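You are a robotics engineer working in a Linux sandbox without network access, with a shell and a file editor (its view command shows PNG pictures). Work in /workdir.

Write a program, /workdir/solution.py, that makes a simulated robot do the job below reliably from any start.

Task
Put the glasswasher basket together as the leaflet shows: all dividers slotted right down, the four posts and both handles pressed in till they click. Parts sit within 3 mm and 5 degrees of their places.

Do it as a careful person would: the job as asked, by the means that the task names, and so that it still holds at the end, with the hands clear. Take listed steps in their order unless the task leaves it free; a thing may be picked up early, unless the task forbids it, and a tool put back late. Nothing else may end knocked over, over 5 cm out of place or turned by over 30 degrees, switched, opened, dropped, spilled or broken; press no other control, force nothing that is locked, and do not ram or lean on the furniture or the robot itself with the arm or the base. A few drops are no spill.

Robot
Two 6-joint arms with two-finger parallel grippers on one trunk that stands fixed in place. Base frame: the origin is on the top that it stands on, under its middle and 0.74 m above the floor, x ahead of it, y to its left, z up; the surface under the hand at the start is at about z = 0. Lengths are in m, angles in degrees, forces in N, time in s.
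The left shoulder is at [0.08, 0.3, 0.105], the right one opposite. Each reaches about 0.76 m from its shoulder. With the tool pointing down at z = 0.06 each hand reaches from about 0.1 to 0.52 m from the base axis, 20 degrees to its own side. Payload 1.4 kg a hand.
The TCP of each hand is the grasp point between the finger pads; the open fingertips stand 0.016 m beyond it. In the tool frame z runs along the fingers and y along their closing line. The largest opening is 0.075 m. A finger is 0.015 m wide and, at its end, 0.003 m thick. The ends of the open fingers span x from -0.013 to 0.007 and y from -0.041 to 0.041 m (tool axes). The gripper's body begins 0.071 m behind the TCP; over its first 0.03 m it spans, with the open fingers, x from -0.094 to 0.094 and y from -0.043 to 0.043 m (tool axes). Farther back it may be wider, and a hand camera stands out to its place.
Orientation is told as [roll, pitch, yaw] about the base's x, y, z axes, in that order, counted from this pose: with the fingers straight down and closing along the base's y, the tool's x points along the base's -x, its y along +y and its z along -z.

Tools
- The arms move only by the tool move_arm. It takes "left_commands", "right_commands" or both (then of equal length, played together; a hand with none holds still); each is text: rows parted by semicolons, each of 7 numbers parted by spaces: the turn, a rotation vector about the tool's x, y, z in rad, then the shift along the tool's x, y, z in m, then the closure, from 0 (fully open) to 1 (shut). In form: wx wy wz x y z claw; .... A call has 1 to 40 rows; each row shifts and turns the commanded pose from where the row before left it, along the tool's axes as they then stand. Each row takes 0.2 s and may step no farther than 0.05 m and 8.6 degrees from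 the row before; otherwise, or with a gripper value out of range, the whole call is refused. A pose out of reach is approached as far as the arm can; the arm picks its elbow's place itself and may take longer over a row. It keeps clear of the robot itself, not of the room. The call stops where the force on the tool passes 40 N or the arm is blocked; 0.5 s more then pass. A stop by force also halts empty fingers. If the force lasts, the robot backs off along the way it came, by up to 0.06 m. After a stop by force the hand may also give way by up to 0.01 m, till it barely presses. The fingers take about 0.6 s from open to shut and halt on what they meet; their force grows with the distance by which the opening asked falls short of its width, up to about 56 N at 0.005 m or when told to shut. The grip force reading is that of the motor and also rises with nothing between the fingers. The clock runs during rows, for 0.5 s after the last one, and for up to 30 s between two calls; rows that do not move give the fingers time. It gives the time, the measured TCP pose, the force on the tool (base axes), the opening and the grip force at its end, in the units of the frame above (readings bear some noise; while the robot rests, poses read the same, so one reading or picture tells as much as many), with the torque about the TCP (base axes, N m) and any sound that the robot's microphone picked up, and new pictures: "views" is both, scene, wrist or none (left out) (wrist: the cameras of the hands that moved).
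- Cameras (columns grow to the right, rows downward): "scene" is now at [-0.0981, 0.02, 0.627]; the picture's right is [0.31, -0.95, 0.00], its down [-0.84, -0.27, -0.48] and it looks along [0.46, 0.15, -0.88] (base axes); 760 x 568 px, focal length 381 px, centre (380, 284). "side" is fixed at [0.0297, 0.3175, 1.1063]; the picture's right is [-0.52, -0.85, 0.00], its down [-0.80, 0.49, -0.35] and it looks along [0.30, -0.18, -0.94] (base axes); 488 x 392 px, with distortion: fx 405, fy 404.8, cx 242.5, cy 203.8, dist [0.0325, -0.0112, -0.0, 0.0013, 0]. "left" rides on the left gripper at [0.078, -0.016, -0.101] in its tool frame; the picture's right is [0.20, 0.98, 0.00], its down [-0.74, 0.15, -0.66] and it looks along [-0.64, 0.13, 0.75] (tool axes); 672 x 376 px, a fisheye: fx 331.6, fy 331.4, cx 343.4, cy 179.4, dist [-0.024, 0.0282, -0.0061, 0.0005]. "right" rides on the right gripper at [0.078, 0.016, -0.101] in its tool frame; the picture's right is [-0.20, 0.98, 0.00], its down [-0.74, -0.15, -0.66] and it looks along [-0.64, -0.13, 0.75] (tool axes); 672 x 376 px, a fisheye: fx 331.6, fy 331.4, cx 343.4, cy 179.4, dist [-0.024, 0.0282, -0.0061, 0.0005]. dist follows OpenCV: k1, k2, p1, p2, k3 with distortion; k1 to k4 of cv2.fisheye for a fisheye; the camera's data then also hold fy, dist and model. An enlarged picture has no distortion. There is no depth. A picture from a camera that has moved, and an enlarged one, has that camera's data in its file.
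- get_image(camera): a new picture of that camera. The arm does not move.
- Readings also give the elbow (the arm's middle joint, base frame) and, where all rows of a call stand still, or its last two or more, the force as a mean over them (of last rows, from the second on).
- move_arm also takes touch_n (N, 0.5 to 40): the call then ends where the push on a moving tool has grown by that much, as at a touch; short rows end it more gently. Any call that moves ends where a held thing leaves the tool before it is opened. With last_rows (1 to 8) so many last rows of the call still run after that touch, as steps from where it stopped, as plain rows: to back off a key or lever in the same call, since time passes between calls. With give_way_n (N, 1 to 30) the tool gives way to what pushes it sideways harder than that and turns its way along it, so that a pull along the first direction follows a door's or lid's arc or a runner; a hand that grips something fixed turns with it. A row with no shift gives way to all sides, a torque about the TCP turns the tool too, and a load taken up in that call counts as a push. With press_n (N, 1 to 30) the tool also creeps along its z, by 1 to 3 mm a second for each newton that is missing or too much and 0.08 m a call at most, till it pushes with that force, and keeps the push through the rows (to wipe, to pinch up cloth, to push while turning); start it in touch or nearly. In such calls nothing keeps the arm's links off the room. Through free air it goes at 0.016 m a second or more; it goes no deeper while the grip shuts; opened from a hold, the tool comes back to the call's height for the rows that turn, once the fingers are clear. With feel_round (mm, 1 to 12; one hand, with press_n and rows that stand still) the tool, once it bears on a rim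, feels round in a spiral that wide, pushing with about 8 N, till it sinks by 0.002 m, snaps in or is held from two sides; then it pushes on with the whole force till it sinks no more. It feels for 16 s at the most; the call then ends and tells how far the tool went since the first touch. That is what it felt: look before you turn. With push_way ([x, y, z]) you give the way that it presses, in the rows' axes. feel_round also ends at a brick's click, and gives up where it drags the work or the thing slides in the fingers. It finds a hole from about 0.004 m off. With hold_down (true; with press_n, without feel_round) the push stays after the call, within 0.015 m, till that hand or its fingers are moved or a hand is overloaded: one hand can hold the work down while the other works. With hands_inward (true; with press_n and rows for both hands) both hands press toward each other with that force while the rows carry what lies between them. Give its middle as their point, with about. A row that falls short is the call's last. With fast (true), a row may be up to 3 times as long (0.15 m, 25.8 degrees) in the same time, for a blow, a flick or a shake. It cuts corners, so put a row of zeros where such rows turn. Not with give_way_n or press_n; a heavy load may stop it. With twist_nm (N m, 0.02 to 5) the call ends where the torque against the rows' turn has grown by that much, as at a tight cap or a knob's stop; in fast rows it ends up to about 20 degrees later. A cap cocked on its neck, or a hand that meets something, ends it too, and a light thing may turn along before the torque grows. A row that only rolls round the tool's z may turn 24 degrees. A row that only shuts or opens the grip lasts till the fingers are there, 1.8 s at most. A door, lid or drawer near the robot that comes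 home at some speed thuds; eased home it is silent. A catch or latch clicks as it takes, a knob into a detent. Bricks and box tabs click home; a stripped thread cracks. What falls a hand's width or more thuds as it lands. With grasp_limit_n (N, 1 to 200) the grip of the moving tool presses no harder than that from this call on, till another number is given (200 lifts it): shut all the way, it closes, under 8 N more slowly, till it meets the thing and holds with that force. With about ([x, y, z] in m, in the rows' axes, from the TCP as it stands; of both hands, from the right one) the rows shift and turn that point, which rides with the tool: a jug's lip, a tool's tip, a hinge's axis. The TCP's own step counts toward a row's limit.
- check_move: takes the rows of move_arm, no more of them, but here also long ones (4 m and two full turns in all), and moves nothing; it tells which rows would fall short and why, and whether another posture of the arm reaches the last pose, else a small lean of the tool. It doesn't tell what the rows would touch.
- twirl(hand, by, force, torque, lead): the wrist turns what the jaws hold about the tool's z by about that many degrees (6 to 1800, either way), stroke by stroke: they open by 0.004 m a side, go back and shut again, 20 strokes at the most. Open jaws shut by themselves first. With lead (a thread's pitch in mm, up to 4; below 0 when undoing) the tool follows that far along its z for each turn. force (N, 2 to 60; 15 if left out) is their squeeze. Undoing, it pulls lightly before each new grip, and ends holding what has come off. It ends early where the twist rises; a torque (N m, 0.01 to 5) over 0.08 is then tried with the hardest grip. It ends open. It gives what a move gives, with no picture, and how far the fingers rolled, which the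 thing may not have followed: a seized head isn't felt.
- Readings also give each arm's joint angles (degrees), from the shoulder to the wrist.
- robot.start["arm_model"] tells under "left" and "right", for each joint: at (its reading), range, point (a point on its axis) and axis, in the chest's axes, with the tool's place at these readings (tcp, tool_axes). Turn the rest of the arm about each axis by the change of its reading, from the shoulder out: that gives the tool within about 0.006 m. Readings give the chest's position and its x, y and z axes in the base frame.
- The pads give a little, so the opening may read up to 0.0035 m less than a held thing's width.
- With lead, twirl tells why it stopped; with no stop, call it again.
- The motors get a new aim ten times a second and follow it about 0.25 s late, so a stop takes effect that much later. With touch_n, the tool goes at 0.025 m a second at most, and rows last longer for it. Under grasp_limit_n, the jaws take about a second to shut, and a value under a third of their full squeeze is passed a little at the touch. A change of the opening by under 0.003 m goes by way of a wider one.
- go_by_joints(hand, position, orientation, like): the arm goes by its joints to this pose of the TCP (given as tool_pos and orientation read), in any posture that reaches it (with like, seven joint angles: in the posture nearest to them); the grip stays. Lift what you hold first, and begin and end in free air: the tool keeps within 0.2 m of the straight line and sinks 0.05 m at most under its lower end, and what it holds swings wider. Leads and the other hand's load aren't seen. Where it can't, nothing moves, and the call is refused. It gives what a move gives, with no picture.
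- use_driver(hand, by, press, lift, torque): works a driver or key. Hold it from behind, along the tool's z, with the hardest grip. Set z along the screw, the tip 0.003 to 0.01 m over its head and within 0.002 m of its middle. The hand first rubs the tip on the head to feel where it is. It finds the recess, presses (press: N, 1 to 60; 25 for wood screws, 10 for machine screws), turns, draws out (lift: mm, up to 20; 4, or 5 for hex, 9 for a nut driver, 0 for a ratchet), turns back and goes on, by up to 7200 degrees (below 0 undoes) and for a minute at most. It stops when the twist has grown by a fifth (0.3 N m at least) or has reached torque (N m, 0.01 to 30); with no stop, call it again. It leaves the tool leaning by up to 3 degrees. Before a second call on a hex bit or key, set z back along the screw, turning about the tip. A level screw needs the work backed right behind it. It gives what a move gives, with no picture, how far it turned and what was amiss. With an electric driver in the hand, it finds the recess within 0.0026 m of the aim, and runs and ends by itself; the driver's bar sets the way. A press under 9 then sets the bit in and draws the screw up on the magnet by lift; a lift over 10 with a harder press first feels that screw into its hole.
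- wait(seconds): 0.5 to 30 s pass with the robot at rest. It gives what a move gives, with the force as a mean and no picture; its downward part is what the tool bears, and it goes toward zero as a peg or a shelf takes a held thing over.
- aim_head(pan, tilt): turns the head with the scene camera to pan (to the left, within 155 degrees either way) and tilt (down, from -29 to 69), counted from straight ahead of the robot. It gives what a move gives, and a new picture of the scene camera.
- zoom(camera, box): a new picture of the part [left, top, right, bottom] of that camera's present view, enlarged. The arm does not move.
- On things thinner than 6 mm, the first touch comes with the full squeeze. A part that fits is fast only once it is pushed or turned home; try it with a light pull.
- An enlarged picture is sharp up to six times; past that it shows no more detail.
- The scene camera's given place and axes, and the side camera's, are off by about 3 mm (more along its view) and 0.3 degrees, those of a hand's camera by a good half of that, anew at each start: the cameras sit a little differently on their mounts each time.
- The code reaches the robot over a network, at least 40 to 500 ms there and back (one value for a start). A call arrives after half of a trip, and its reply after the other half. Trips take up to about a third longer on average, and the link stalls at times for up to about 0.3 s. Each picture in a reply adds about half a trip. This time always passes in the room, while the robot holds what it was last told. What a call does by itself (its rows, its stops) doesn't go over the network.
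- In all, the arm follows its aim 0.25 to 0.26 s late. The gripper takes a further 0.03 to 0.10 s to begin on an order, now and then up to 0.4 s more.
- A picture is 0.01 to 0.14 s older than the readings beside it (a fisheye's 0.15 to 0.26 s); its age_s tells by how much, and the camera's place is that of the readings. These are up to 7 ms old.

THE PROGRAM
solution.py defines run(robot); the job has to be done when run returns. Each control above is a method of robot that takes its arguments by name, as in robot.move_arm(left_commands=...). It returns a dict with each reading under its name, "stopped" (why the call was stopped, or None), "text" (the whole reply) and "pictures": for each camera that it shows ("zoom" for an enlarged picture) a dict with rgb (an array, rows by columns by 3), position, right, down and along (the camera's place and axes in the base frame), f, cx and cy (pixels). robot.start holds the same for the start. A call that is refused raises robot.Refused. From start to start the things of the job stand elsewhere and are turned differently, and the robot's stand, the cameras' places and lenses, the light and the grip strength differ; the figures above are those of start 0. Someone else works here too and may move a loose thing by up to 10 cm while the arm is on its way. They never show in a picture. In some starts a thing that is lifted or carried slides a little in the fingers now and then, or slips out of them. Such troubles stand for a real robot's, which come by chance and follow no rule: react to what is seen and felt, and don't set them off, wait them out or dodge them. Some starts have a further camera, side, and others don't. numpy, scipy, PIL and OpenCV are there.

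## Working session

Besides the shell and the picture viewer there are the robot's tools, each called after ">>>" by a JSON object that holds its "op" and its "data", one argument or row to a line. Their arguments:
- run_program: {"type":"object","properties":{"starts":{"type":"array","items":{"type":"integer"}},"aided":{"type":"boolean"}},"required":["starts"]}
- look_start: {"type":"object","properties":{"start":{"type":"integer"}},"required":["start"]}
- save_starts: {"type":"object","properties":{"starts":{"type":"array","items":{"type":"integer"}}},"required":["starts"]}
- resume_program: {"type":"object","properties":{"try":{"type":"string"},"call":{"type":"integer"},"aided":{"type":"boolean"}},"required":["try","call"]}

Start 0 reads:
time_s: 0.0
left_tool_pos: [0.3917, 0.2952, 0.1171]
left_orientation: [-0.6, 1.9, 0.1]
left_force: [-1.2, 0.0, -0.2]
left_wrist_torque: [-0.04, 0.02, 0.0]
left_gripper_width: 0.0748
left_gripper_force: 0.1
left_joint angles: [0.5, 25.0, 0.0, 76.1, 80.8, 89.4, 0.6]
left_elbow: [0.1927, 0.3019, 0.3452]
right_tool_pos: [0.3985, -0.2959, 0.1213]
right_orientation: [0.2, 1.2, 0.0]
right_force: [0.0, 0.8, -0.4]
right_wrist_torque: [-0.01, 0.0, -0.02]
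right_gripper_width: 0.0751
right_gripper_force: 0.2
right_joint angles: [0.5, 26.0, 0.0, 73.5, 81.6, 89.8, 0.5]
right_elbow: [0.1959, -0.2971, 0.3409]
chest position: [-0.0001, -0.0002, 0.105]
chest axes: [[1.0, 0.0, 0.0], [0.0, 1.0, 0.0], [0.0, 0.0, 1.0]]
head pan, tilt: [17.9, 61.4]
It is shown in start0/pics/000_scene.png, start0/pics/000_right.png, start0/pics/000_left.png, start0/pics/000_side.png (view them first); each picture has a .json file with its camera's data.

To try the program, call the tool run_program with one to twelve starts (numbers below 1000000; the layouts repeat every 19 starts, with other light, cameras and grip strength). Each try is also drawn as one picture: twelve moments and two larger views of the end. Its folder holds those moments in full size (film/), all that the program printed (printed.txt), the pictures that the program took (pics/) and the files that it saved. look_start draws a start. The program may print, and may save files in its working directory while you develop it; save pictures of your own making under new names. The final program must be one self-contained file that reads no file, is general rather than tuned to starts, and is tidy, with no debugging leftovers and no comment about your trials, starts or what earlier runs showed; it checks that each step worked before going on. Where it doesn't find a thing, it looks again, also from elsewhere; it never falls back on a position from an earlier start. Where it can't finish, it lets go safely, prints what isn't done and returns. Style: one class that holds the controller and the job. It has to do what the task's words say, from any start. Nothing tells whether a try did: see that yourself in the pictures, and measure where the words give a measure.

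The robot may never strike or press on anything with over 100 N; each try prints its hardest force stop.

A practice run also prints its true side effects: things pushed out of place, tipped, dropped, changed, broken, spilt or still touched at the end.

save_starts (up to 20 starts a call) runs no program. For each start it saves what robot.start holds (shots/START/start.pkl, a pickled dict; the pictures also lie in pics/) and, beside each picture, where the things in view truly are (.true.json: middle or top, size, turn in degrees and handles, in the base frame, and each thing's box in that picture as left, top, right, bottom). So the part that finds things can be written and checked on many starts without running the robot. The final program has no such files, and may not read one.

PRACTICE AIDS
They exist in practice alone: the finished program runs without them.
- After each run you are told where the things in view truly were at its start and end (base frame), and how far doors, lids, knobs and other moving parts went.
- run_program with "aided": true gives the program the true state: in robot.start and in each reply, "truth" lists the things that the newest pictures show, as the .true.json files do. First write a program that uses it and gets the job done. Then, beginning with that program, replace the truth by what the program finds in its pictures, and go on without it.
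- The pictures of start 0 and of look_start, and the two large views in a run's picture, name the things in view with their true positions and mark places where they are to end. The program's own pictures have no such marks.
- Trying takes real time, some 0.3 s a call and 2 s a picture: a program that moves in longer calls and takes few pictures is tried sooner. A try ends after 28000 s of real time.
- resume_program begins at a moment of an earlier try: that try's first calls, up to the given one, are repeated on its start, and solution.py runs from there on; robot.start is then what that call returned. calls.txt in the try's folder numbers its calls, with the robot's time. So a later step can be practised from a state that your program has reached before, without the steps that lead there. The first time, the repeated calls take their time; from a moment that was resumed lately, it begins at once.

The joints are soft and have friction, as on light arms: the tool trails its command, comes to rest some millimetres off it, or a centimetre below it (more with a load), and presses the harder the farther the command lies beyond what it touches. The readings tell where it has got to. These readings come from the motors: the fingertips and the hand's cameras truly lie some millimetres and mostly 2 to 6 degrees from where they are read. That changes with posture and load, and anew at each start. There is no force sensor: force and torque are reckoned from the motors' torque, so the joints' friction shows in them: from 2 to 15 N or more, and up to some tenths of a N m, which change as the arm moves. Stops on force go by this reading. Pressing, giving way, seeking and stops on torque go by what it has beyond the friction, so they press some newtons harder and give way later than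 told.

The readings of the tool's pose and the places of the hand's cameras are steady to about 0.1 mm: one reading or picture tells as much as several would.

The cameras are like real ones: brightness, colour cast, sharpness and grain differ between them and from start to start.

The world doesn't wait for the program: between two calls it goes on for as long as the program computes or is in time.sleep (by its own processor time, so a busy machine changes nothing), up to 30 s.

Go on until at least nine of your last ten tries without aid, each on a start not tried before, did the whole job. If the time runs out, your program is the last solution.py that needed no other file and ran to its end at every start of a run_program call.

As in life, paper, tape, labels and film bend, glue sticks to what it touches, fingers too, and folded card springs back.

```bash
cd /workdir; ls -laR . | head -50; nproc; free -g; python3 -V; pip list 2>/dev/null
```

```text
.:
total 16
drwxr-xr-x  4 agent agent 4096 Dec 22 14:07 .
drwxr-xr-x 22 root  root  4096 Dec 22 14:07 ..
drwxr-xr-x  2 agent agent 4096 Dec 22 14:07 pics
drwxr-xr-x  3 agent agent 4096 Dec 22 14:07 start0

./pics:
total 8
drwxr-xr-x 2 agent agent 4096 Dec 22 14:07 .
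drwxr-xr-x 4 agent agent 4096 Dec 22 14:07 ..

./start0:
total 12
drwxr-xr-x 3 agent agent 4096 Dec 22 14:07 .
drwxr-xr-x 4 agent agent 4096 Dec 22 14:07 ..
drwxr-xr-x 2 agent agent 4096 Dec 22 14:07 pics

./start0/pics:
total 1708
drwxr-xr-x 2 agent agent   4096 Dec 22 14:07 .
drwxr-xr-x 3 agent agent   4096 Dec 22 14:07 ..
-rw-r--r-- 1 agent agent    274 Jan  1  1970 000_left.json
-rw-r--r-- 1 agent agent 407492 Jan  1  1970 000_left.png
-rw-r--r-- 1 agent agent    271 Jan  1  1970 000_right.json
-rw-r--r-- 1 agent agent 304770 Jan  1  1970 000_right.png
-rw-r--r-- 1 agent agent    194 Jan  1  1970 000_scene.json
-rw-r--r-- 1 agent agent 671265 Jan  1  1970 000_scene.png
-rw-r--r-- 1 agent agent    272 Jan  1  1970 000_side.json
-rw-r--r-- 1 agent agent 333850 Jan  1  1970 000_side.png
2
               total        used        free      shared  buff/cache   available
Mem:               3           0           3           0           0           3
Swap:              0           0           0
Python 3.13.15
```

View /workdir/start0/pics/000_scene.png

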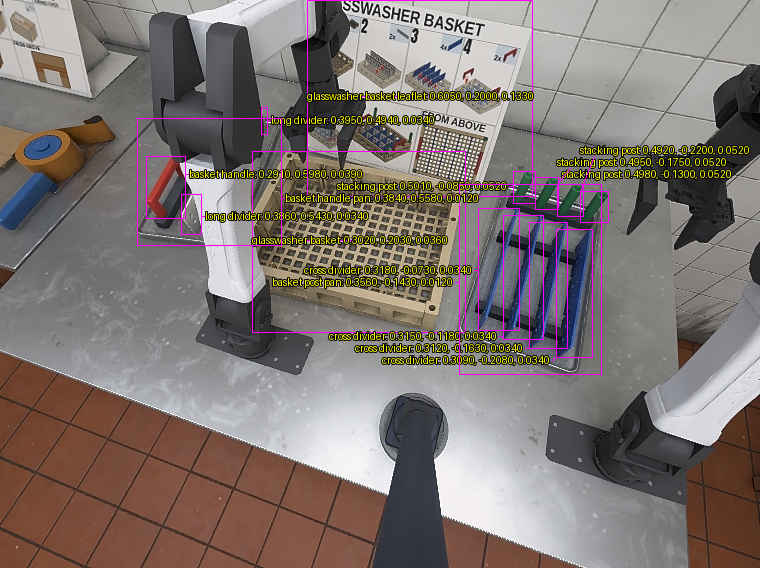

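View /workdir/start0/pics/000_side.png

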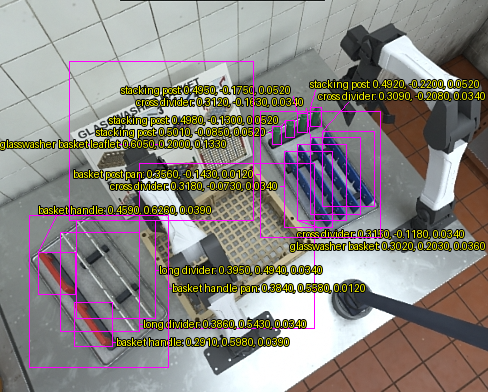

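View /workdir/start0/pics/000_left.png

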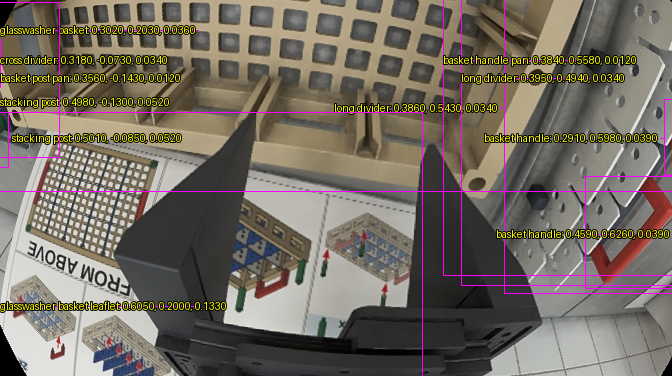

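View /workdir/start0/pics/000_right.png

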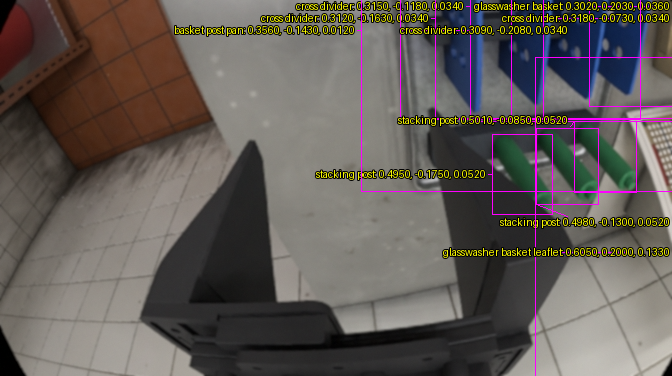

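>>> {"op": "save_starts", "data": {
  "starts": [0,1,2,3,4,5,6,7,8,9,10,11,12,13,14,15,16,17,18]
}}

```text
shots/0: start.pkl, pics/000_scene.true.json, pics/000_right.true.json, pics/000_left.true.json, pics/000_side.true.json
shots/1: start.pkl, pics/000_scene.true.json, pics/000_right.true.json, pics/000_left.true.json, pics/000_side.true.json
shots/2: start.pkl, pics/000_scene.true.json, pics/000_right.true.json, pics/000_left.true.json, pics/000_side.true.json
shots/3: start.pkl, pics/000_scene.true.json, pics/000_right.true.json, pics/000_left.true.json, pics/000_side.true.json
shots/4: start.pkl, pics/000_scene.true.json, pics/000_right.true.json, pics/000_left.true.json, pics/000_side.true.json
shots/5: start.pkl, pics/000_scene.true.json, pics/000_right.true.json, pics/000_left.true.json, pics/000_side.true.json
shots/6: start.pkl, pics/000_scene.true.json, pics/000_right.true.json, pics/000_left.true.json, pics/000_side.true.json
shots/7: start.pkl, pics/000_scene.true.json, pics/000_right.true.json, pics/000_left.true.json, pics/000_side.true.json
shots/8: start.pkl, pics/000_scene.true.json, pics/000_right.true.json, pics/000_left.true.json, pics/000_side.true.json
shots/9: start.pkl, pics/000_scene.true.json, pics/000_right.true.json, pics/000_left.true.json, pics/000_side.true.json
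shots/10: start.pkl, pics/000_scene.true.json, pics/000_right.true.json, pics/000_left.true.json, pics/000_side.true.json
shots/11: start.pkl, pics/000_scene.true.json, pics/000_right.true.json, pics/000_left.true.json, pics/000_side.true.json
shots/12: start.pkl, pics/000_scene.true.json, pics/000_right.true.json, pics/000_left.true.json, pics/000_side.true.json
shots/13: start.pkl, pics/000_scene.true.json, pics/000_right.true.json, pics/000_left.true.json, pics/000_side.true.json
shots/14: start.pkl, pics/000_scene.true.json, pics/000_right.true.json, pics/000_left.true.json, pics/000_side.true.json
shots/15: start.pkl, pics/000_scene.true.json, pics/000_right.true.json, pics/000_left.true.json, pics/000_side.true.json
shots/16: start.pkl, pics/000_scene.true.json, pics/000_right.true.json, pics/000_left.true.json, pics/000_side.true.json
shots/17: start.pkl, pics/000_scene.true.json, pics/000_right.true.json, pics/000_left.true.json, pics/000_side.true.json
shots/18: start.pkl, pics/000_scene.true.json, pics/000_right.true.json, pics/000_left.true.json, pics/000_side.true.json
```

```bash
cd /workdir; cat start0/pics/*.json; ls -R shots | head -40; python3 -c "
import numpy, scipy, cv2, PIL; print(numpy.__version__, scipy.__version__, cv2.__version__, PIL.__version__)
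import matplotlib"
```

```text
{"position": [0.3173, 0.2797, 0.2203], "right": [-0.2057, 0.9786, -0.0026], "down": [0.7586, 0.1611, 0.6314], "along": [0.6183, 0.1279, -0.7755], "f": 331.6, "cx": 343.4, "cy": 179.4, "fy": 331.4, "dist": [-0.024, 0.0282, -0.0061, 0.0005], "model": "fisheye", "age_s": 0.24}{"position": [0.3229, -0.2803, 0.2239], "right": [0.2019, 0.9794, 0.0], "down": [0.7516, -0.155, 0.6411], "along": [0.628, -0.1294, -0.7674], "f": 331.6, "cx": 343.4, "cy": 179.4, "fy": 331.4, "dist": [-0.024, 0.0282, -0.0061, 0.0005], "model": "fisheye", "age_s": 0.214}{"position": [-0.0981, 0.02, 0.627], "right": [0.308, -0.9514, 0.0], "down": [-0.8353, -0.2704, -0.4787], "along": [0.4554, 0.1474, -0.878], "f": 380.9, "cx": 380.0, "cy": 284.0, "age_s": 0.028}{"position": [0.0297, 0.3175, 1.1063], "right": [-0.5215, -0.8533, 0.0], "down": [-0.799, 0.4883, -0.351], "along": [0.2995, -0.183, -0.9364], "f": 405.0, "cx": 242.5, "cy": 203.8, "fy": 404.8, "dist": [0.0325, -0.0112, -0.0, 0.0013, 0], "model": "radial", "age_s": 0.055}shots:
0
1
10
11
12
13
14
15
16
17
18
2
3
4
5
6
7
8
9

shots/0:
pics
start.pkl

shots/0/pics:
000_left.json
000_left.png
000_left.true.json
000_right.json
000_right.png
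000_right.true.json
000_scene.json
000_scene.png
000_scene.true.json
000_side.json
000_side.png
000_side.true.json

shots/1:
2.3.5 1.16.1 4.12.0 12.3.0Traceback (most recent call last):
  File "<string>", line 3, in <module>
    import matplotlib
ModuleNotFoundError: No module named 'matplotlib'
```

```bash
cd /workdir; cat shots/0/pics/000_scene.true.json; echo; python3 -c "
import pickle
d=pickle.load(open('shots/0/start.pkl','rb'))
for k,v in d.items():
    if k=='pictures':
        for c,p in v.items(): print(c,{a:(b.shape if hasattr(b,'shape') else b) for a,b in p.items()})
    else: print(k,repr(v))
"
```

```text
{"time_s": 0.0, "things": [{"name": "glasswasher basket", "centre": [0.302, 0.203, 0.036], "size": [0.37, 0.285, 0.072], "yaw": -87.0, "tilt": 0, "foot_top_z": [0.0, 0.072], "box": [252, 151, 465, 332]}, {"name": "long divider", "centre": [0.386, 0.543, 0.034], "size": [0.334, 0.004, 0.06], "yaw": 10.0, "tilt": 0, "foot_top_z": [0.004, 0.064], "box": [181, 194, 201, 234]}, {"name": "long divider", "centre": [0.395, 0.494, 0.034], "size": [0.334, 0.004, 0.06], "yaw": 10.0, "tilt": 0, "foot_top_z": [0.004, 0.064], "box": [261, 107, 267, 134]}, {"name": "cross divider", "centre": [0.318, -0.073, 0.034], "size": [0.004, 0.246, 0.06], "yaw": -94.0, "tilt": 0, "foot_top_z": [0.004, 0.064], "box": [478, 208, 519, 330]}, {"name": "cross divider", "centre": [0.315, -0.118, 0.034], "size": [0.004, 0.246, 0.06], "yaw": -94.0, "tilt": 0, "foot_top_z": [0.004, 0.064], "box": [503, 215, 543, 339]}, {"name": "cross divider", "centre": [0.312, -0.163, 0.034], "size": [0.004, 0.246, 0.06], "yaw": -94.0, "tilt": 0, "foot_top_z": [0.004, 0.064], "box": [529, 222, 567, 348]}, {"name": "cross divider", "centre": [0.309, -0.208, 0.034], "size": [0.004, 0.246, 0.06], "yaw": -94.0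, "tilt": 0, "foot_top_z": [0.004, 0.064], "box": [556, 229, 592, 357]}, {"name": "stacking post", "centre": [0.501, -0.085, 0.052], "size": [0.02, 0.02, 0.092], "yaw": -94.0, "tilt": 0, "foot_top_z": [0.006, 0.098], "box": [513, 171, 535, 203]}, {"name": "stacking post", "centre": [0.498, -0.13, 0.052], "size": [0.02, 0.02, 0.092], "yaw": -94.0, "tilt": 0, "foot_top_z": [0.006, 0.098], "box": [535, 177, 558, 209]}, {"name": "stacking post", "centre": [0.495, -0.175, 0.052], "size": [0.02, 0.02, 0.092], "yaw": -94.0, "tilt": 0, "foot_top_z": [0.006, 0.098], "box": [557, 184, 583, 216]}, {"name": "stacking post", "centre": [0.492, -0.22, 0.052], "size": [0.02, 0.02, 0.092], "yaw": -94.0, "tilt": 0, "foot_top_z": [0.006, 0.098], "box": [580, 191, 608, 222]}, {"name": "basket handle", "centre": [0.291, 0.598, 0.039], "size": [0.014, 0.126, 0.066], "yaw": -80.0, "tilt": 0, "foot_top_z": [0.006, 0.072], "box": [146, 156, 185, 218]}, {"name": "basket handle", "centre": [0.459, 0.626, 0.039], "size": [0.014, 0.126, 0.066], "yaw": -80.0, "tilt": 0, "foot_top_z": [0.006, 0.072]}, {"name": "basket post pan", "centre": [0.356, -0.143, 0.012], "size": [0.2, 0.37, 0.024], "yaw": -94.0, "tilt": 0, "foot_top_z": [0.0, 0.024], "box": [459, 184, 601, 374]}, {"name": "glasswasher basket leaflet", "centre": [0.605, 0.2, 0.133], "size": [0.42, 0.193, 0.265], "yaw": -92.0, "tilt": 0, "foot_top_z": [0.0, 0.265], "box": [307, 0, 532, 196]}, {"name": "basket handle pan", "centre": [0.384, 0.558, 0.012], "size": [0.2, 0.37, 0.024], "yaw": -80.0, "tilt": 0, "foot_top_z": [0.0, 0.024], "box": [137, 118, 281, 245]}]}
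stopped None
text 'time_s: 0.0\nleft_tool_pos: [0.3917, 0.2952, 0.1171]\nleft_orientation: [-0.6, 1.9, 0.1]\nleft_force: [-1.2, 0.0, -0.2]\nleft_wrist_torque: [-0.04, 0.02, 0.0]\nleft_gripper_width: 0.0748\nleft_gripper_force: 0.1\nleft_joint angles: [0.5, 25.0, 0.0, 76.1, 80.8, 89.4, 0.6]\nleft_elbow: [0.1927, 0.3019, 0.3452]\nright_tool_pos: [0.3985, -0.2959, 0.1213]\nright_orientation: [0.2, 1.2, 0.0]\nright_force: [0.0, 0.8, -0.4]\nright_wrist_torque: [-0.01, 0.0, -0.02]\nright_gripper_width: 0.0751\nright_gripper_force: 0.2\nright_joint angles: [0.5, 26.0, 0.0, 73.5, 81.6, 89.8, 0.5]\nright_elbow: [0.1959, -0.2971, 0.3409]\nchest position: [-0.0001, -0.0002, 0.105]\nchest axes: [[1.0, 0.0, 0.0], [0.0, 1.0, 0.0], [0.0, 0.0, 1.0]]\nhead pan, tilt: [17.9, 61.4]'
time_s 0.0
left_tool_pos [0.3917, 0.2952, 0.1171]
left_orientation [-0.6, 1.9, 0.1]
left_force [-1.2, 0.0, -0.2]
left_wrist_torque [-0.04, 0.02, 0.0]
left_gripper_width 0.0748
left_gripper_force 0.1
left_joint angles [0.5, 25.0, 0.0, 76.1, 80.8, 89.4, 0.6]
left_elbow [0.1927, 0.3019, 0.3452]
right_tool_pos [0.3985, -0.2959, 0.1213]
right_orientation [0.2, 1.2, 0.0]
right_force [0.0, 0.8, -0.4]
right_wrist_torque [-0.01, 0.0, -0.02]
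right_gripper_width 0.0751
right_gripper_force 0.2
right_joint angles [0.5, 26.0, 0.0, 73.5, 81.6, 89.8, 0.5]
right_elbow [0.1959, -0.2971, 0.3409]
chest position [-0.0001, -0.0002, 0.105]
chest axes [[1.0, 0.0, 0.0], [0.0, 1.0, 0.0], [0.0, 0.0, 1.0]]
head pan, tilt [17.9, 61.4]
scene {'position': (3,), 'right': (3,), 'down': (3,), 'along': (3,), 'f': 380.9, 'cx': 380.0, 'cy': 284.0, 'age_s': 0.028, 'rgb': (568, 760, 3)}
right {'position': (3,), 'right': (3,), 'down': (3,), 'along': (3,), 'f': 331.6, 'cx': 343.4, 'cy': 179.4, 'fy': 331.4, 'dist': (4,), 'model': 'fisheye', 'age_s': 0.214, 'rgb': (376, 672, 3)}
left {'position': (3,), 'right': (3,), 'down': (3,), 'along': (3,), 'f': 331.6, 'cx': 343.4, 'cy': 179.4, 'fy': 331.4, 'dist': (4,), 'model': 'fisheye', 'age_s': 0.24, 'rgb': (376, 672, 3)}
side {'position': (3,), 'right': (3,), 'down': (3,), 'along': (3,), 'f': 405.0, 'cx': 242.5, 'cy': 203.8, 'fy': 404.8, 'dist': (5,), 'model': 'radial', 'age_s': 0.055, 'rgb': (392, 488, 3)}
arm_model {'left': {'at': [0.46, 25.02, 0.0, 76.07, 80.76, 89.39, 0.6], 'range': [[-148.0, 173.0], [-88.0, 118.0], [0.0, 0.0], [2.0, 175.0], [-88.0, 88.0], [2.0, 178.0], [-118.0, 118.0]], 'point': [[0.06, 0.3, -0.0409], [0.08, 0.2998, 0.0], [0.08, 0.2998, 0.0], [0.1917, 0.2989, 0.2393], [0.4436, 0.2969, 0.251], [0.4807, 0.2966, 0.1758], [0.4401, 0.2965, 0.1418]], 'axis': [[0.0, 0.0, -1.0], [0.0081, 1.0, 0.0], [0.0, 0.0, 0.0], [0.0081, 1.0, 0.0], [0.0081, 1.0, 0.0], [0.9994, -0.0081, -0.0322], [0.0323, 0.0104, 0.9994]], 'slides': [False, False, False, False, False, False, False], 'tcp': [0.3919, 0.2951, 0.0123], 'tool_axes': [[-0.9995, -0.0024, 0.0324], [-0.0027, 0.9999, -0.0103], [-0.0323, -0.0104, -0.9994]]}, 'right': {'at': [0.51, 26.03, 0.0, 73.54, 81.62, 89.81, 0.47], 'range': [[-148.0, 173.0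], [-88.0, 118.0], [0.0, 0.0], [2.0, 175.0], [-88.0, 88.0], [2.0, 178.0], [-118.0, 118.0]], 'point': [[0.06, -0.3, -0.0409], [0.08, -0.2998, 0.0], [0.08, -0.2998, 0.0], [0.1958, -0.2988, 0.2373], [0.4474, -0.2965, 0.2557], [0.4853, -0.2962, 0.1809], [0.4451, -0.2965, 0.1464]], 'axis': [[0.0, 0.0, 1.0], [-0.0089, 1.0, 0.0], [0.0, 0.0, 0.0], [-0.0089, 1.0, 0.0], [-0.0089, 1.0, 0.0], [-0.9997, -0.0089, 0.0207], [-0.0207, 0.0031, -0.9998]], 'slides': [False, False, False, False, False, False, False], 'tcp': [0.3984, -0.2961, 0.0164], 'tool_axes': [[-0.9998, -0.0008, 0.0207], [-0.0007, 1.0, 0.0031], [-0.0207, 0.0031, -0.9998]]}}
```

```bash
cd /workdir; mkdir -p tmp; python3 -c "
import pickle,cv2,numpy as np
for name in ['scene']:
  ims=[]
  for s in range(19):
    d=pickle.load(open(f'shots/{s}/start.pkl','rb'))
    im=d['pictures'][name]['rgb'][:,:,::-1].copy()
    cv2.putText(im,str(s),(10,550),0,1.2,(0,255,255),3)
    ims.append(im)
    print(s,im.shape,list(d['pictures']),d['pictures'][name]['position'],d['pictures'][name]['f'],d['left_tool_pos'],d['right_tool_pos'])
  ims.append(np.zeros_like(ims[0]))
  for k in range(5):
    g=ims[4*k:4*k+4]
    cv2.imwrite(f'tmp/{name}{k}.png',np.vstack([np.hstack(g[:2]),np.hstack(g[2:])]))
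"
```

```text
0 (568, 760, 3) ['scene', 'right', 'left', 'side'] [-0.0981  0.02    0.627 ] 380.9 [0.3917, 0.2952, 0.1171] [0.3985, -0.2959, 0.1213]
1 (568, 760, 3) ['scene', 'right', 'left', 'side'] [-0.0886  0.0036  0.6339] 298.3 [0.3978, 0.2946, 0.1196] [0.2059, -0.5209, 0.1235]
2 (568, 760, 3) ['scene', 'right', 'left', 'side'] [-0.0831 -0.0011  0.641 ] 288.0 [0.3977, 0.2937, 0.1259] [0.3941, -0.2945, 0.1256]
3 (568, 760, 3) ['scene', 'right', 'left', 'side'] [-0.0896  0.0023  0.6326] 354.7 [0.3931, 0.2947, 0.119] [0.2088, -0.5167, 0.1193]
4 (568, 760, 3) ['scene', 'right', 'left', 'side'] [-0.0858  0.0071  0.6378] 372.5 [0.3982, 0.2953, 0.1156] [0.3979, -0.2951, 0.1205]
5 (568, 760, 3) ['scene', 'right', 'left', 'side'] [-0.0826 -0.0031  0.6418] 369.3 [0.3974, 0.2945, 0.1159] [0.2116, -0.5164, 0.1198]
6 (568, 760, 3) ['scene', 'right', 'left', 'side'] [-0.0849 -0.0014  0.6386] 321.4 [0.3994, 0.2952, 0.1138] [0.2111, -0.5158, 0.1194]
7 (568, 760, 3) ['scene', 'right', 'left', 'side'] [-0.0876 -0.0065  0.6352] 335.9 [0.3985, 0.2949, 0.1149] [0.1993, -0.6266, 0.1176]
8 (568, 760, 3) ['scene', 'right', 'left', 'side'] [-0.088   0.0079  0.6349] 324.1 [0.3968, 0.2947, 0.1159] [0.3989, -0.2954, 0.1204]
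9 (568, 760, 3) ['scene', 'right', 'left', 'side'] [-0.1014  0.0241  0.6253] 332.7 [0.3971, 0.2943, 0.1151] [0.3982, -0.2945, 0.1204]
10 (568, 760, 3) ['scene', 'right', 'left', 'side'] [-0.0895  0.0035  0.6329] 326.8 [0.3973, 0.2944, 0.1147] [0.3991, -0.2945, 0.1205]
11 (568, 760, 3) ['scene', 'right', 'left', 'side'] [-0.099   0.0026  0.6233] 287.8 [0.3985, 0.2942, 0.1157] [0.2156, -0.5129, 0.1199]
12 (568, 760, 3) ['scene', 'right', 'left', 'side'] [-9.240e-02 -2.000e-04  6.296e-01] 287.0 [0.3981, 0.2951, 0.1154] [0.3981, -0.2951, 0.1206]
13 (568, 760, 3) ['scene', 'right', 'left', 'side'] [-0.0875  0.0047  0.6354] 345.7 [0.3975, 0.2951, 0.116] [0.3987, -0.2953, 0.1213]
14 (568, 760, 3) ['scene', 'right', 'left', 'side'] [-0.0887  0.0025  0.6338] 352.2 [0.4002, 0.2945, 0.1047] [0.2087, -0.5159, 0.12]
15 (568, 760, 3) ['scene', 'right', 'left', 'side'] [-0.0817  0.0026  0.6431] 352.5 [0.3982, 0.295, 0.1259] [0.2108, -0.5182, 0.1241]
16 (568, 760, 3) ['scene', 'right', 'left', 'side'] [-0.0894  0.0009  0.6298] 356.1 [0.3992, 0.2941, 0.1215] [0.3063, -0.2955, 0.1265]
17 (568, 760, 3) ['scene', 'right', 'left', 'side'] [-0.0902  0.0076  0.6324] 371.1 [0.399, 0.2947, 0.116] [0.3991, -0.2949, 0.1212]
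18 (568, 760, 3) ['scene', 'right', 'left', 'side'] [-0.0835  0.0117  0.6417] 306.4 [0.3969, 0.2943, 0.1146] [0.398, -0.2954, 0.1202]
```

View /workdir/tmp/scene0.png

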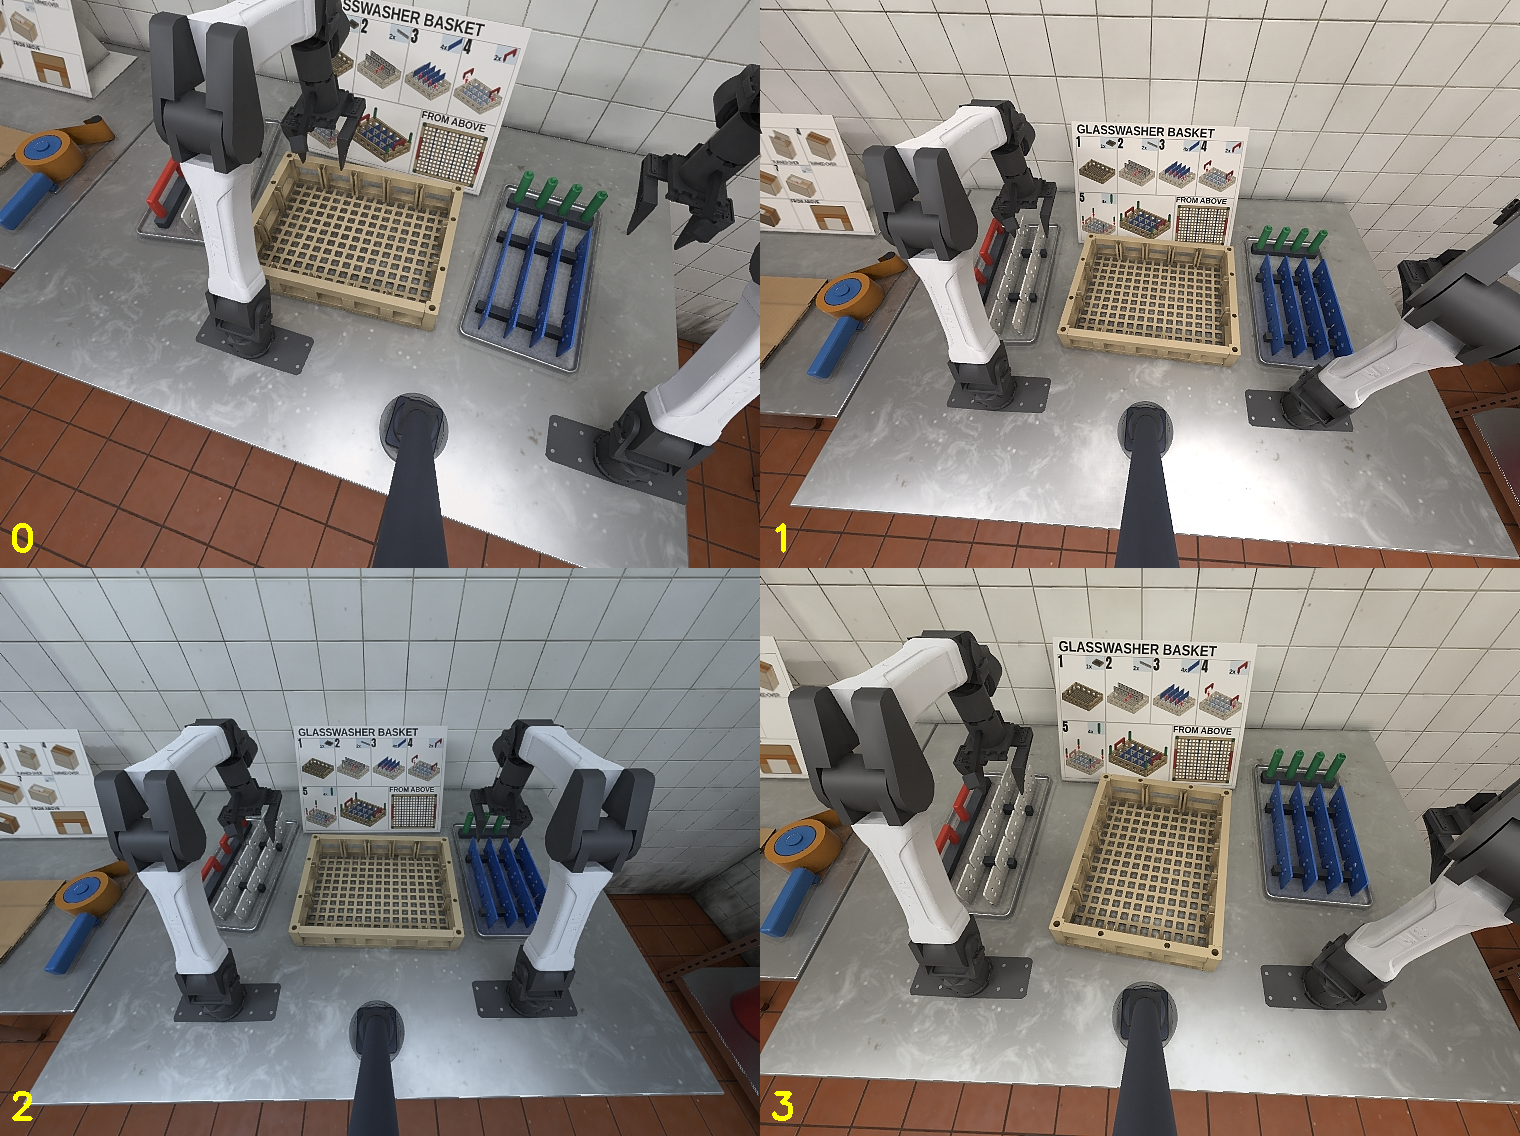

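View /workdir/tmp/scene1.png

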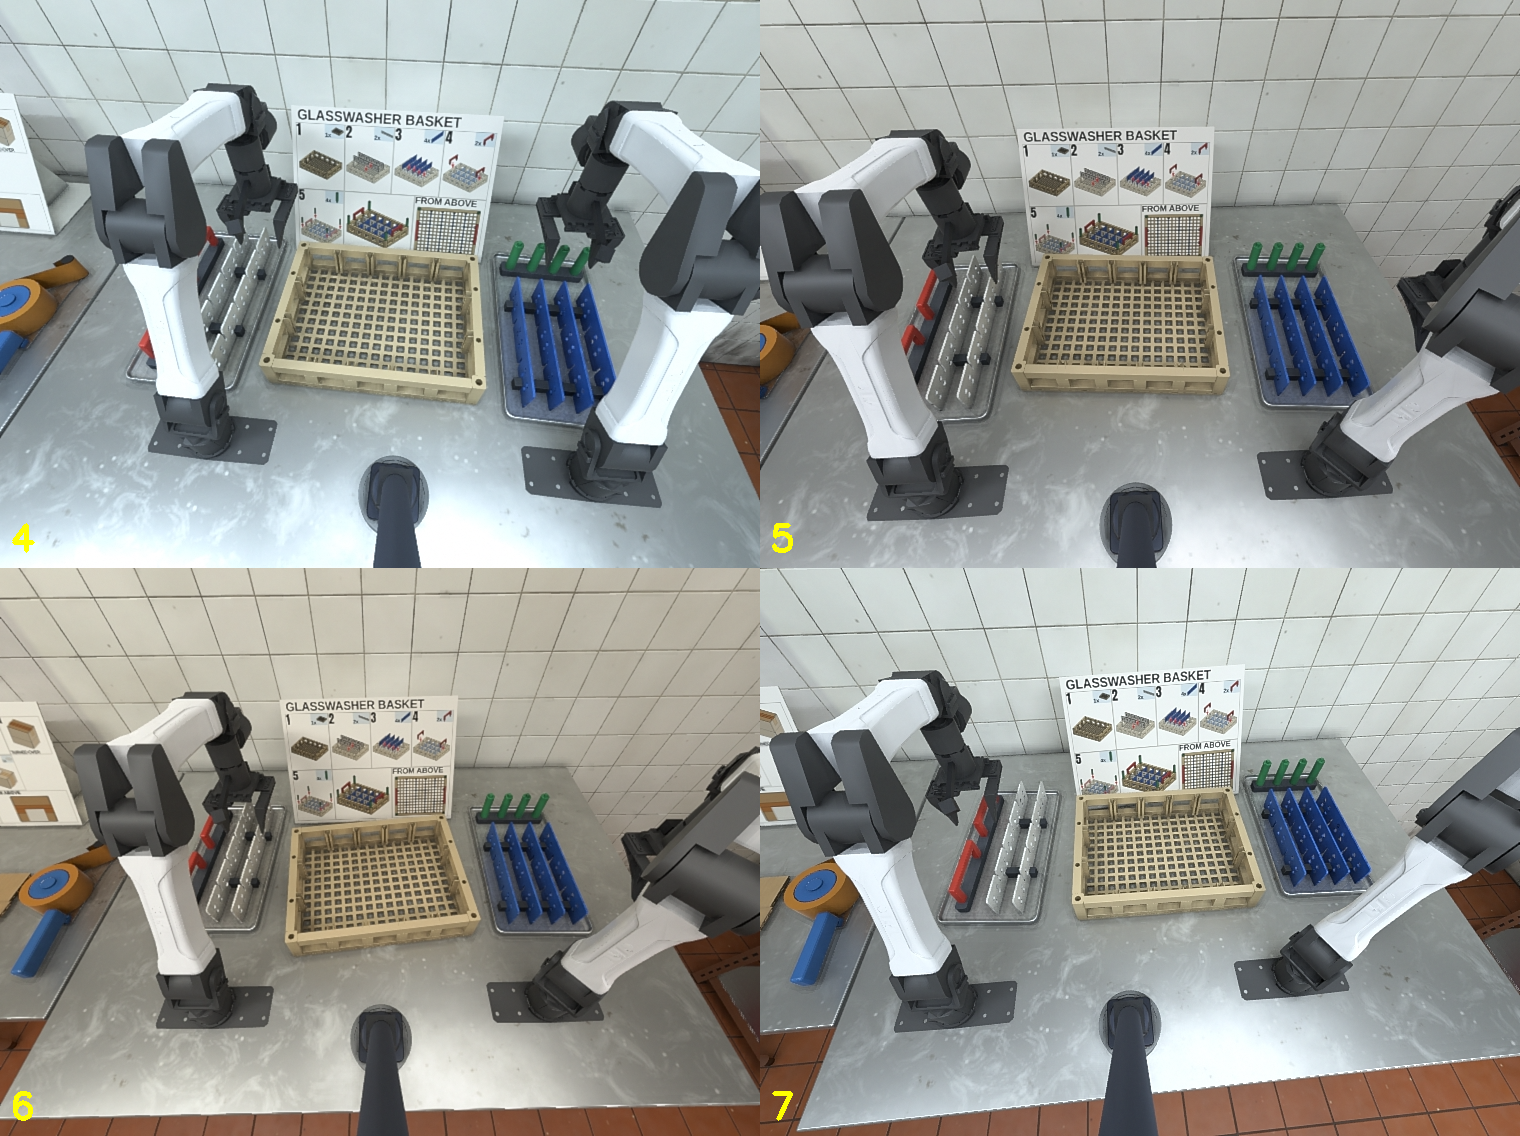

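```bash
cd /workdir; python3 -c "
import json,glob
for s in range(19):
    T={}
    for f in glob.glob(f'shots/{s}/pics/*.true.json'):
        for t in json.load(open(f))['things']:
            T[(t['name'],tuple(t['centre']))]=t
    print('--',s)
    from collections import defaultdict
    g=defaultdict(list)
    for k in sorted(T): g[k[0]].append(T[k])
    for n,l in g.items():
        print('  ',n,len(l),l[0]['size'],l[0]['yaw'],[t['centre'][:2] for t in l][:1 if len(l)>2 else 2])
"
```

```text
-- 0
   basket handle 2 [0.014, 0.126, 0.066] -80.0 [[0.291, 0.598], [0.459, 0.626]]
   basket handle pan 1 [0.2, 0.37, 0.024] -80.0 [[0.384, 0.558]]
   basket post pan 1 [0.2, 0.37, 0.024] -94.0 [[0.356, -0.143]]
   cross divider 4 [0.004, 0.246, 0.06] -94.0 [[0.309, -0.208]]
   glasswasher basket 1 [0.37, 0.285, 0.072] -87.0 [[0.302, 0.203]]
   glasswasher basket leaflet 1 [0.42, 0.193, 0.265] -92.0 [[0.605, 0.2]]
   long divider 2 [0.334, 0.004, 0.06] 10.0 [[0.386, 0.543], [0.395, 0.494]]
   stacking post 4 [0.02, 0.02, 0.092] -94.0 [[0.492, -0.22]]
-- 1
   basket handle 2 [0.014, 0.126, 0.066] -87.0 [[0.259, 0.414], [0.429, 0.423]]
   basket handle pan 1 [0.2, 0.37, 0.024] -87.0 [[0.347, 0.364]]
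   basket post pan 1 [0.2, 0.37, 0.024] -93.0 [[0.328, -0.348]]
   cross divider 4 [0.004, 0.246, 0.06] -93.0 [[0.282, -0.413]]
   glasswasher basket 1 [0.37, 0.285, 0.072] -94.0 [[0.294, -0.005]]
   glasswasher basket leaflet 1 [0.42, 0.193, 0.265] -90.0 [[0.568, -0.001]]
   long divider 2 [0.334, 0.004, 0.06] 3.0 [[0.348, 0.349], [0.35, 0.299]]
   stacking post 4 [0.02, 0.02, 0.092] -93.0 [[0.465, -0.423]]
-- 2
   basket handle 2 [0.014, 0.126, 0.066] -97.0 [[0.324, 0.426], [0.493, 0.407]]
   basket handle pan 1 [0.2, 0.37, 0.024] -97.0 [[0.403, 0.362]]
   basket post pan 1 [0.2, 0.37, 0.024] -90.0 [[0.373, -0.336]]
   blue tape gun 1 [0.307, 0.125, 0.058] 5.0 [[0.264, 0.695]]
   cross divider 4 [0.004, 0.246, 0.06] -90.0 [[0.33, -0.403]]
   glasswasher basket 1 [0.37, 0.285, 0.072] -92.0 [[0.311, -0.005]]
   glasswasher basket leaflet 1 [0.42, 0.193, 0.265] -90.0 [[0.625, 0.012]]
   long divider 2 [0.334, 0.004, 0.06] -7.0 [[0.395, 0.297], [0.401, 0.347]]
   stacking post 3 [0.02, 0.02, 0.092] -90.0 [[0.513, -0.358]]
-- 3
   basket handle 2 [0.014, 0.126, 0.066] -93.0 [[0.273, 0.408], [0.443, 0.4]]
   basket handle pan 1 [0.2, 0.37, 0.024] -93.0 [[0.355, 0.349]]
   basket post pan 1 [0.2, 0.37, 0.024] -95.0 [[0.399, -0.344]]
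   cross divider 4 [0.004, 0.246, 0.06] -95.0 [[0.351, -0.408]]
   glasswasher basket 1 [0.37, 0.285, 0.072] 171.0 [[0.283, -0.006]]
   glasswasher basket leaflet 1 [0.42, 0.193, 0.265] -92.0 [[0.616, 0.002]]
   long divider 2 [0.334, 0.004, 0.06] -3.0 [[0.352, 0.284], [0.355, 0.334]]
   stacking post 4 [0.02, 0.02, 0.092] -95.0 [[0.533, -0.422]]
-- 4
   basket handle 2 [0.014, 0.126, 0.066] -91.0 [[0.237, 0.445], [0.407, 0.443]]
   basket handle pan 1 [0.2, 0.37, 0.024] -91.0 [[0.321, 0.389]]
   basket post pan 1 [0.2, 0.37, 0.024] -91.0 [[0.318, -0.282]]
   cross divider 4 [0.004, 0.246, 0.06] -91.0 [[0.273, -0.349]]
   glasswasher basket 1 [0.37, 0.285, 0.072] -91.0 [[0.299, 0.049]]
   glasswasher basket leaflet 1 [0.42, 0.193, 0.265] -90.0 [[0.575, 0.05]]
   long divider 2 [0.334, 0.004, 0.06] -1.0 [[0.32, 0.324], [0.321, 0.374]]
   stacking post 4 [0.02, 0.02, 0.092] -91.0 [[0.456, -0.353]]
-- 5
   basket handle 2 [0.014, 0.126, 0.066] -89.0 [[0.266, 0.406], [0.436, 0.409]]
   basket handle pan 1 [0.2, 0.37, 0.024] -89.0 [[0.351, 0.353]]
   basket post pan 1 [0.2, 0.37, 0.024] -94.0 [[0.346, -0.342]]
   cross divider 4 [0.004, 0.246, 0.06] -94.0 [[0.299, -0.407]]
   glasswasher basket 1 [0.37, 0.285, 0.072] -94.0 [[0.351, 0.009]]
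   glasswasher basket leaflet 1 [0.42, 0.193, 0.265] -91.0 [[0.627, 0.015]]
   long divider 2 [0.334, 0.004, 0.06] 1.0 [[0.352, 0.288], [0.352, 0.338]]
   stacking post 4 [0.02, 0.02, 0.092] -94.0 [[0.481, -0.419]]
-- 6
   basket handle 2 [0.014, 0.126, 0.066] -91.0 [[0.306, 0.412], [0.476, 0.409]]
   basket handle pan 1 [0.2, 0.37, 0.024] -91.0 [[0.39, 0.356]]
   basket post pan 1 [0.2, 0.37, 0.024] -91.0 [[0.372, -0.346]]
   cross divider 4 [0.004, 0.246, 0.06] -91.0 [[0.328, -0.413]]
   glasswasher basket 1 [0.37, 0.285, 0.072] -84.0 [[0.312, 0.005]]
   glasswasher basket leaflet 1 [0.42, 0.193, 0.265] -89.0 [[0.613, 0.014]]
   long divider 2 [0.334, 0.004, 0.06] -1.0 [[0.389, 0.291], [0.39, 0.341]]
   stacking post 4 [0.02, 0.02, 0.092] -91.0 [[0.511, -0.417]]
-- 7
   basket handle 2 [0.014, 0.126, 0.066] -94.0 [[0.314, 0.321], [0.484, 0.308]]
   basket handle pan 1 [0.2, 0.37, 0.024] -94.0 [[0.395, 0.26]]
   basket post pan 1 [0.2, 0.37, 0.024] -92.0 [[0.401, -0.443]]
   blue tape gun 1 [0.307, 0.125, 0.058] 5.0 [[0.264, 0.595]]
   cross divider 4 [0.004, 0.246, 0.06] -92.0 [[0.356, -0.509]]
   glasswasher basket 1 [0.37, 0.285, 0.072] -90.0 [[0.346, -0.092]]
   long divider 2 [0.334, 0.004, 0.06] -4.0 [[0.39, 0.195], [0.394, 0.245]]
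   stacking post 4 [0.02, 0.02, 0.092] -92.0 [[0.539, -0.514]]
-- 8
   basket handle 2 [0.014, 0.126, 0.066] -82.0 [[0.231, 0.455], [0.399, 0.479]]
   basket handle pan 1 [0.2, 0.37, 0.024] -82.0 [[0.323, 0.413]]
   basket post pan 1 [0.2, 0.37, 0.024] -91.0 [[0.333, -0.281]]
   cross divider 4 [0.004, 0.246, 0.06] -91.0 [[0.289, -0.347]]
   glasswasher basket 1 [0.37, 0.285, 0.072] -90.0 [[0.288, 0.053]]
   glasswasher basket leaflet 1 [0.42, 0.193, 0.265] -90.0 [[0.575, 0.05]]
   long divider 2 [0.334, 0.004, 0.06] 8.0 [[0.325, 0.398], [0.333, 0.348]]
   stacking post 4 [0.02, 0.02, 0.092] -91.0 [[0.471, -0.352]]
-- 9
   basket handle 2 [0.014, 0.126, 0.066] -83.0 [[0.26, 0.605], [0.429, 0.624]]
   basket handle pan 1 [0.2, 0.37, 0.024] -83.0 [[0.351, 0.56]]
   basket post pan 1 [0.2, 0.37, 0.024] -91.0 [[0.351, -0.131]]
   cross divider 4 [0.004, 0.246, 0.06] -91.0 [[0.307, -0.198]]
   glasswasher basket 1 [0.37, 0.285, 0.072] -87.0 [[0.328, 0.215]]
   glasswasher basket leaflet 1 [0.42, 0.193, 0.265] -88.0 [[0.616, 0.209]]
   long divider 2 [0.334, 0.004, 0.06] 7.0 [[0.353, 0.545], [0.359, 0.495]]
   stacking post 4 [0.02, 0.02, 0.092] -91.0 [[0.49, -0.2]]
-- 10
   basket handle 2 [0.014, 0.126, 0.066] -91.0 [[0.305, 0.446], [0.475, 0.443]]
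   basket handle pan 1 [0.2, 0.37, 0.024] -91.0 [[0.39, 0.389]]
   basket post pan 1 [0.2, 0.37, 0.024] -90.0 [[0.384, -0.278]]
   cross divider 4 [0.004, 0.246, 0.06] -90.0 [[0.34, -0.211]]
   glasswasher basket 1 [0.37, 0.285, 0.072] -93.0 [[0.333, 0.047]]
   glasswasher basket leaflet 1 [0.42, 0.193, 0.265] -92.0 [[0.623, 0.057]]
   long divider 2 [0.334, 0.004, 0.06] -1.0 [[0.389, 0.324], [0.389, 0.374]]
   stacking post 4 [0.02, 0.02, 0.092] -90.0 [[0.523, -0.21]]
-- 11
   basket handle 2 [0.014, 0.126, 0.066] -91.0 [[0.279, 0.416], [0.449, 0.414]]
   basket handle pan 1 [0.2, 0.37, 0.024] -91.0 [[0.363, 0.36]]
   basket post pan 1 [0.2, 0.37, 0.024] -92.0 [[0.396, -0.346]]
   cross divider 4 [0.004, 0.246, 0.06] -92.0 [[0.35, -0.412]]
   glasswasher basket 1 [0.37, 0.285, 0.072] 6.0 [[0.269, 0.034]]
   glasswasher basket leaflet 1 [0.42, 0.193, 0.265] -91.0 [[0.624, 0.015]]
   long divider 2 [0.334, 0.004, 0.06] -1.0 [[0.362, 0.295], [0.363, 0.345]]
   stacking post 4 [0.02, 0.02, 0.092] -92.0 [[0.533, -0.42]]
-- 12
   basket handle 2 [0.014, 0.126, 0.066] -90.0 [[0.28, 0.418], [0.45, 0.418]]
   basket handle pan 1 [0.2, 0.37, 0.024] -90.0 [[0.365, 0.363]]
   basket post pan 1 [0.2, 0.37, 0.024] -89.0 [[0.374, -0.328]]
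   cross divider 4 [0.004, 0.246, 0.06] -89.0 [[0.33, -0.261]]
   glasswasher basket 1 [0.37, 0.285, 0.072] -95.0 [[0.302, -0.003]]
   glasswasher basket leaflet 1 [0.42, 0.193, 0.265] -90.0 [[0.606, 0.019]]
   long divider 2 [0.334, 0.004, 0.06] 0.0 [[0.365, 0.298], [0.365, 0.348]]
   stacking post 4 [0.02, 0.02, 0.092] -89.0 [[0.513, -0.259]]
-- 13
   basket handle 2 [0.014, 0.126, 0.066] -89.0 [[0.251, 0.435], [0.421, 0.437]]
   basket handle pan 1 [0.2, 0.37, 0.024] -89.0 [[0.336, 0.381]]
   basket post pan 1 [0.2, 0.37, 0.024] -93.0 [[0.321, -0.284]]
   cross divider 4 [0.004, 0.246, 0.06] -93.0 [[0.275, -0.35]]
   glasswasher basket 1 [0.37, 0.285, 0.072] -85.0 [[0.28, 0.04]]
   glasswasher basket leaflet 1 [0.42, 0.193, 0.265] -90.0 [[0.575, 0.05]]
   long divider 2 [0.334, 0.004, 0.06] 1.0 [[0.336, 0.366], [0.337, 0.316]]
   stacking post 4 [0.02, 0.02, 0.092] -93.0 [[0.457, -0.359]]
-- 14
   basket handle 2 [0.014, 0.126, 0.066] -94.0 [[0.277, 0.424], [0.446, 0.411]]
   basket handle pan 1 [0.2, 0.37, 0.024] -94.0 [[0.357, 0.363]]
   basket post pan 1 [0.2, 0.37, 0.024] -94.0 [[0.365, -0.344]]
   cross divider 4 [0.004, 0.246, 0.06] -94.0 [[0.318, -0.409]]
   glasswasher basket 1 [0.37, 0.285, 0.072] -91.0 [[0.286, 0.005]]
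   glasswasher basket leaflet 1 [0.42, 0.193, 0.265] -89.0 [[0.609, 0.009]]
   long divider 2 [0.334, 0.004, 0.06] -4.0 [[0.352, 0.298], [0.356, 0.348]]
   stacking post 4 [0.02, 0.02, 0.092] -94.0 [[0.5, -0.42]]
-- 15
   basket handle 2 [0.014, 0.126, 0.066] -93.0 [[0.294, 0.412], [0.463, 0.403]]
   basket handle pan 1 [0.2, 0.37, 0.024] -93.0 [[0.376, 0.353]]
   basket post pan 1 [0.2, 0.37, 0.024] -93.0 [[0.388, -0.343]]
   cross divider 4 [0.004, 0.246, 0.06] -93.0 [[0.341, -0.408]]
   glasswasher basket 1 [0.37, 0.285, 0.072] -89.0 [[0.306, -0.01]]
   glasswasher basket leaflet 1 [0.42, 0.193, 0.265] -90.0 [[0.629, 0.002]]
   long divider 2 [0.334, 0.004, 0.06] -3.0 [[0.372, 0.288], [0.375, 0.338]]
   stacking post 4 [0.02, 0.02, 0.092] -93.0 [[0.524, -0.418]]
-- 16
   basket handle 2 [0.014, 0.126, 0.066] -127.0 [[0.617, 0.443], [0.753, 0.341]]
   basket handle pan 1 [0.2, 0.37, 0.024] -127.0 [[0.652, 0.348]]
   basket post pan 1 [0.2, 0.37, 0.024] -139.0 [[0.181, -0.173]]
   cross divider 4 [0.004, 0.246, 0.06] -139.0 [[0.102, -0.185]]
   glasswasher basket 1 [0.37, 0.285, 0.072] -142.0 [[0.355, 0.132]]
   glasswasher basket leaflet 1 [0.42, 0.193, 0.265] -134.0 [[0.586, -0.09]]
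   long divider 2 [0.334, 0.004, 0.06] -37.0 [[0.613, 0.296], [0.643, 0.336]]
   stacking post 4 [0.02, 0.02, 0.092] -139.0 [[0.221, -0.324]]
-- 17
   basket handle 2 [0.014, 0.126, 0.066] -88.0 [[0.309, 0.459], [0.479, 0.465]]
   basket handle pan 1 [0.2, 0.37, 0.024] -88.0 [[0.395, 0.407]]
   basket post pan 1 [0.2, 0.37, 0.024] -90.0 [[0.37, -0.275]]
   cross divider 4 [0.004, 0.246, 0.06] -90.0 [[0.327, -0.343]]
   glasswasher basket 1 [0.37, 0.285, 0.072] -92.0 [[0.287, 0.052]]
   glasswasher basket leaflet 1 [0.42, 0.193, 0.265] -88.0 [[0.624, 0.061]]
   long divider 2 [0.334, 0.004, 0.06] 2.0 [[0.396, 0.392], [0.398, 0.342]]
   stacking post 4 [0.02, 0.02, 0.092] -90.0 [[0.51, -0.343]]
-- 18
   basket handle 2 [0.014, 0.126, 0.066] -84.0 [[0.297, 0.508], [0.467, 0.524]]
   basket handle pan 1 [0.2, 0.37, 0.024] -84.0 [[0.387, 0.461]]
   basket post pan 1 [0.2, 0.37, 0.024] -93.0 [[0.366, -0.248]]
   cross divider 4 [0.004, 0.246, 0.06] -93.0 [[0.32, -0.313]]
   glasswasher basket 1 [0.37, 0.285, 0.072] -84.0 [[0.317, 0.108]]
   glasswasher basket leaflet 1 [0.42, 0.193, 0.265] -90.0 [[0.616, 0.102]]
   long divider 2 [0.334, 0.004, 0.06] 6.0 [[0.389, 0.446], [0.394, 0.396]]
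   stacking post 4 [0.02, 0.02, 0.092] -93.0 [[0.503, -0.322]]
```

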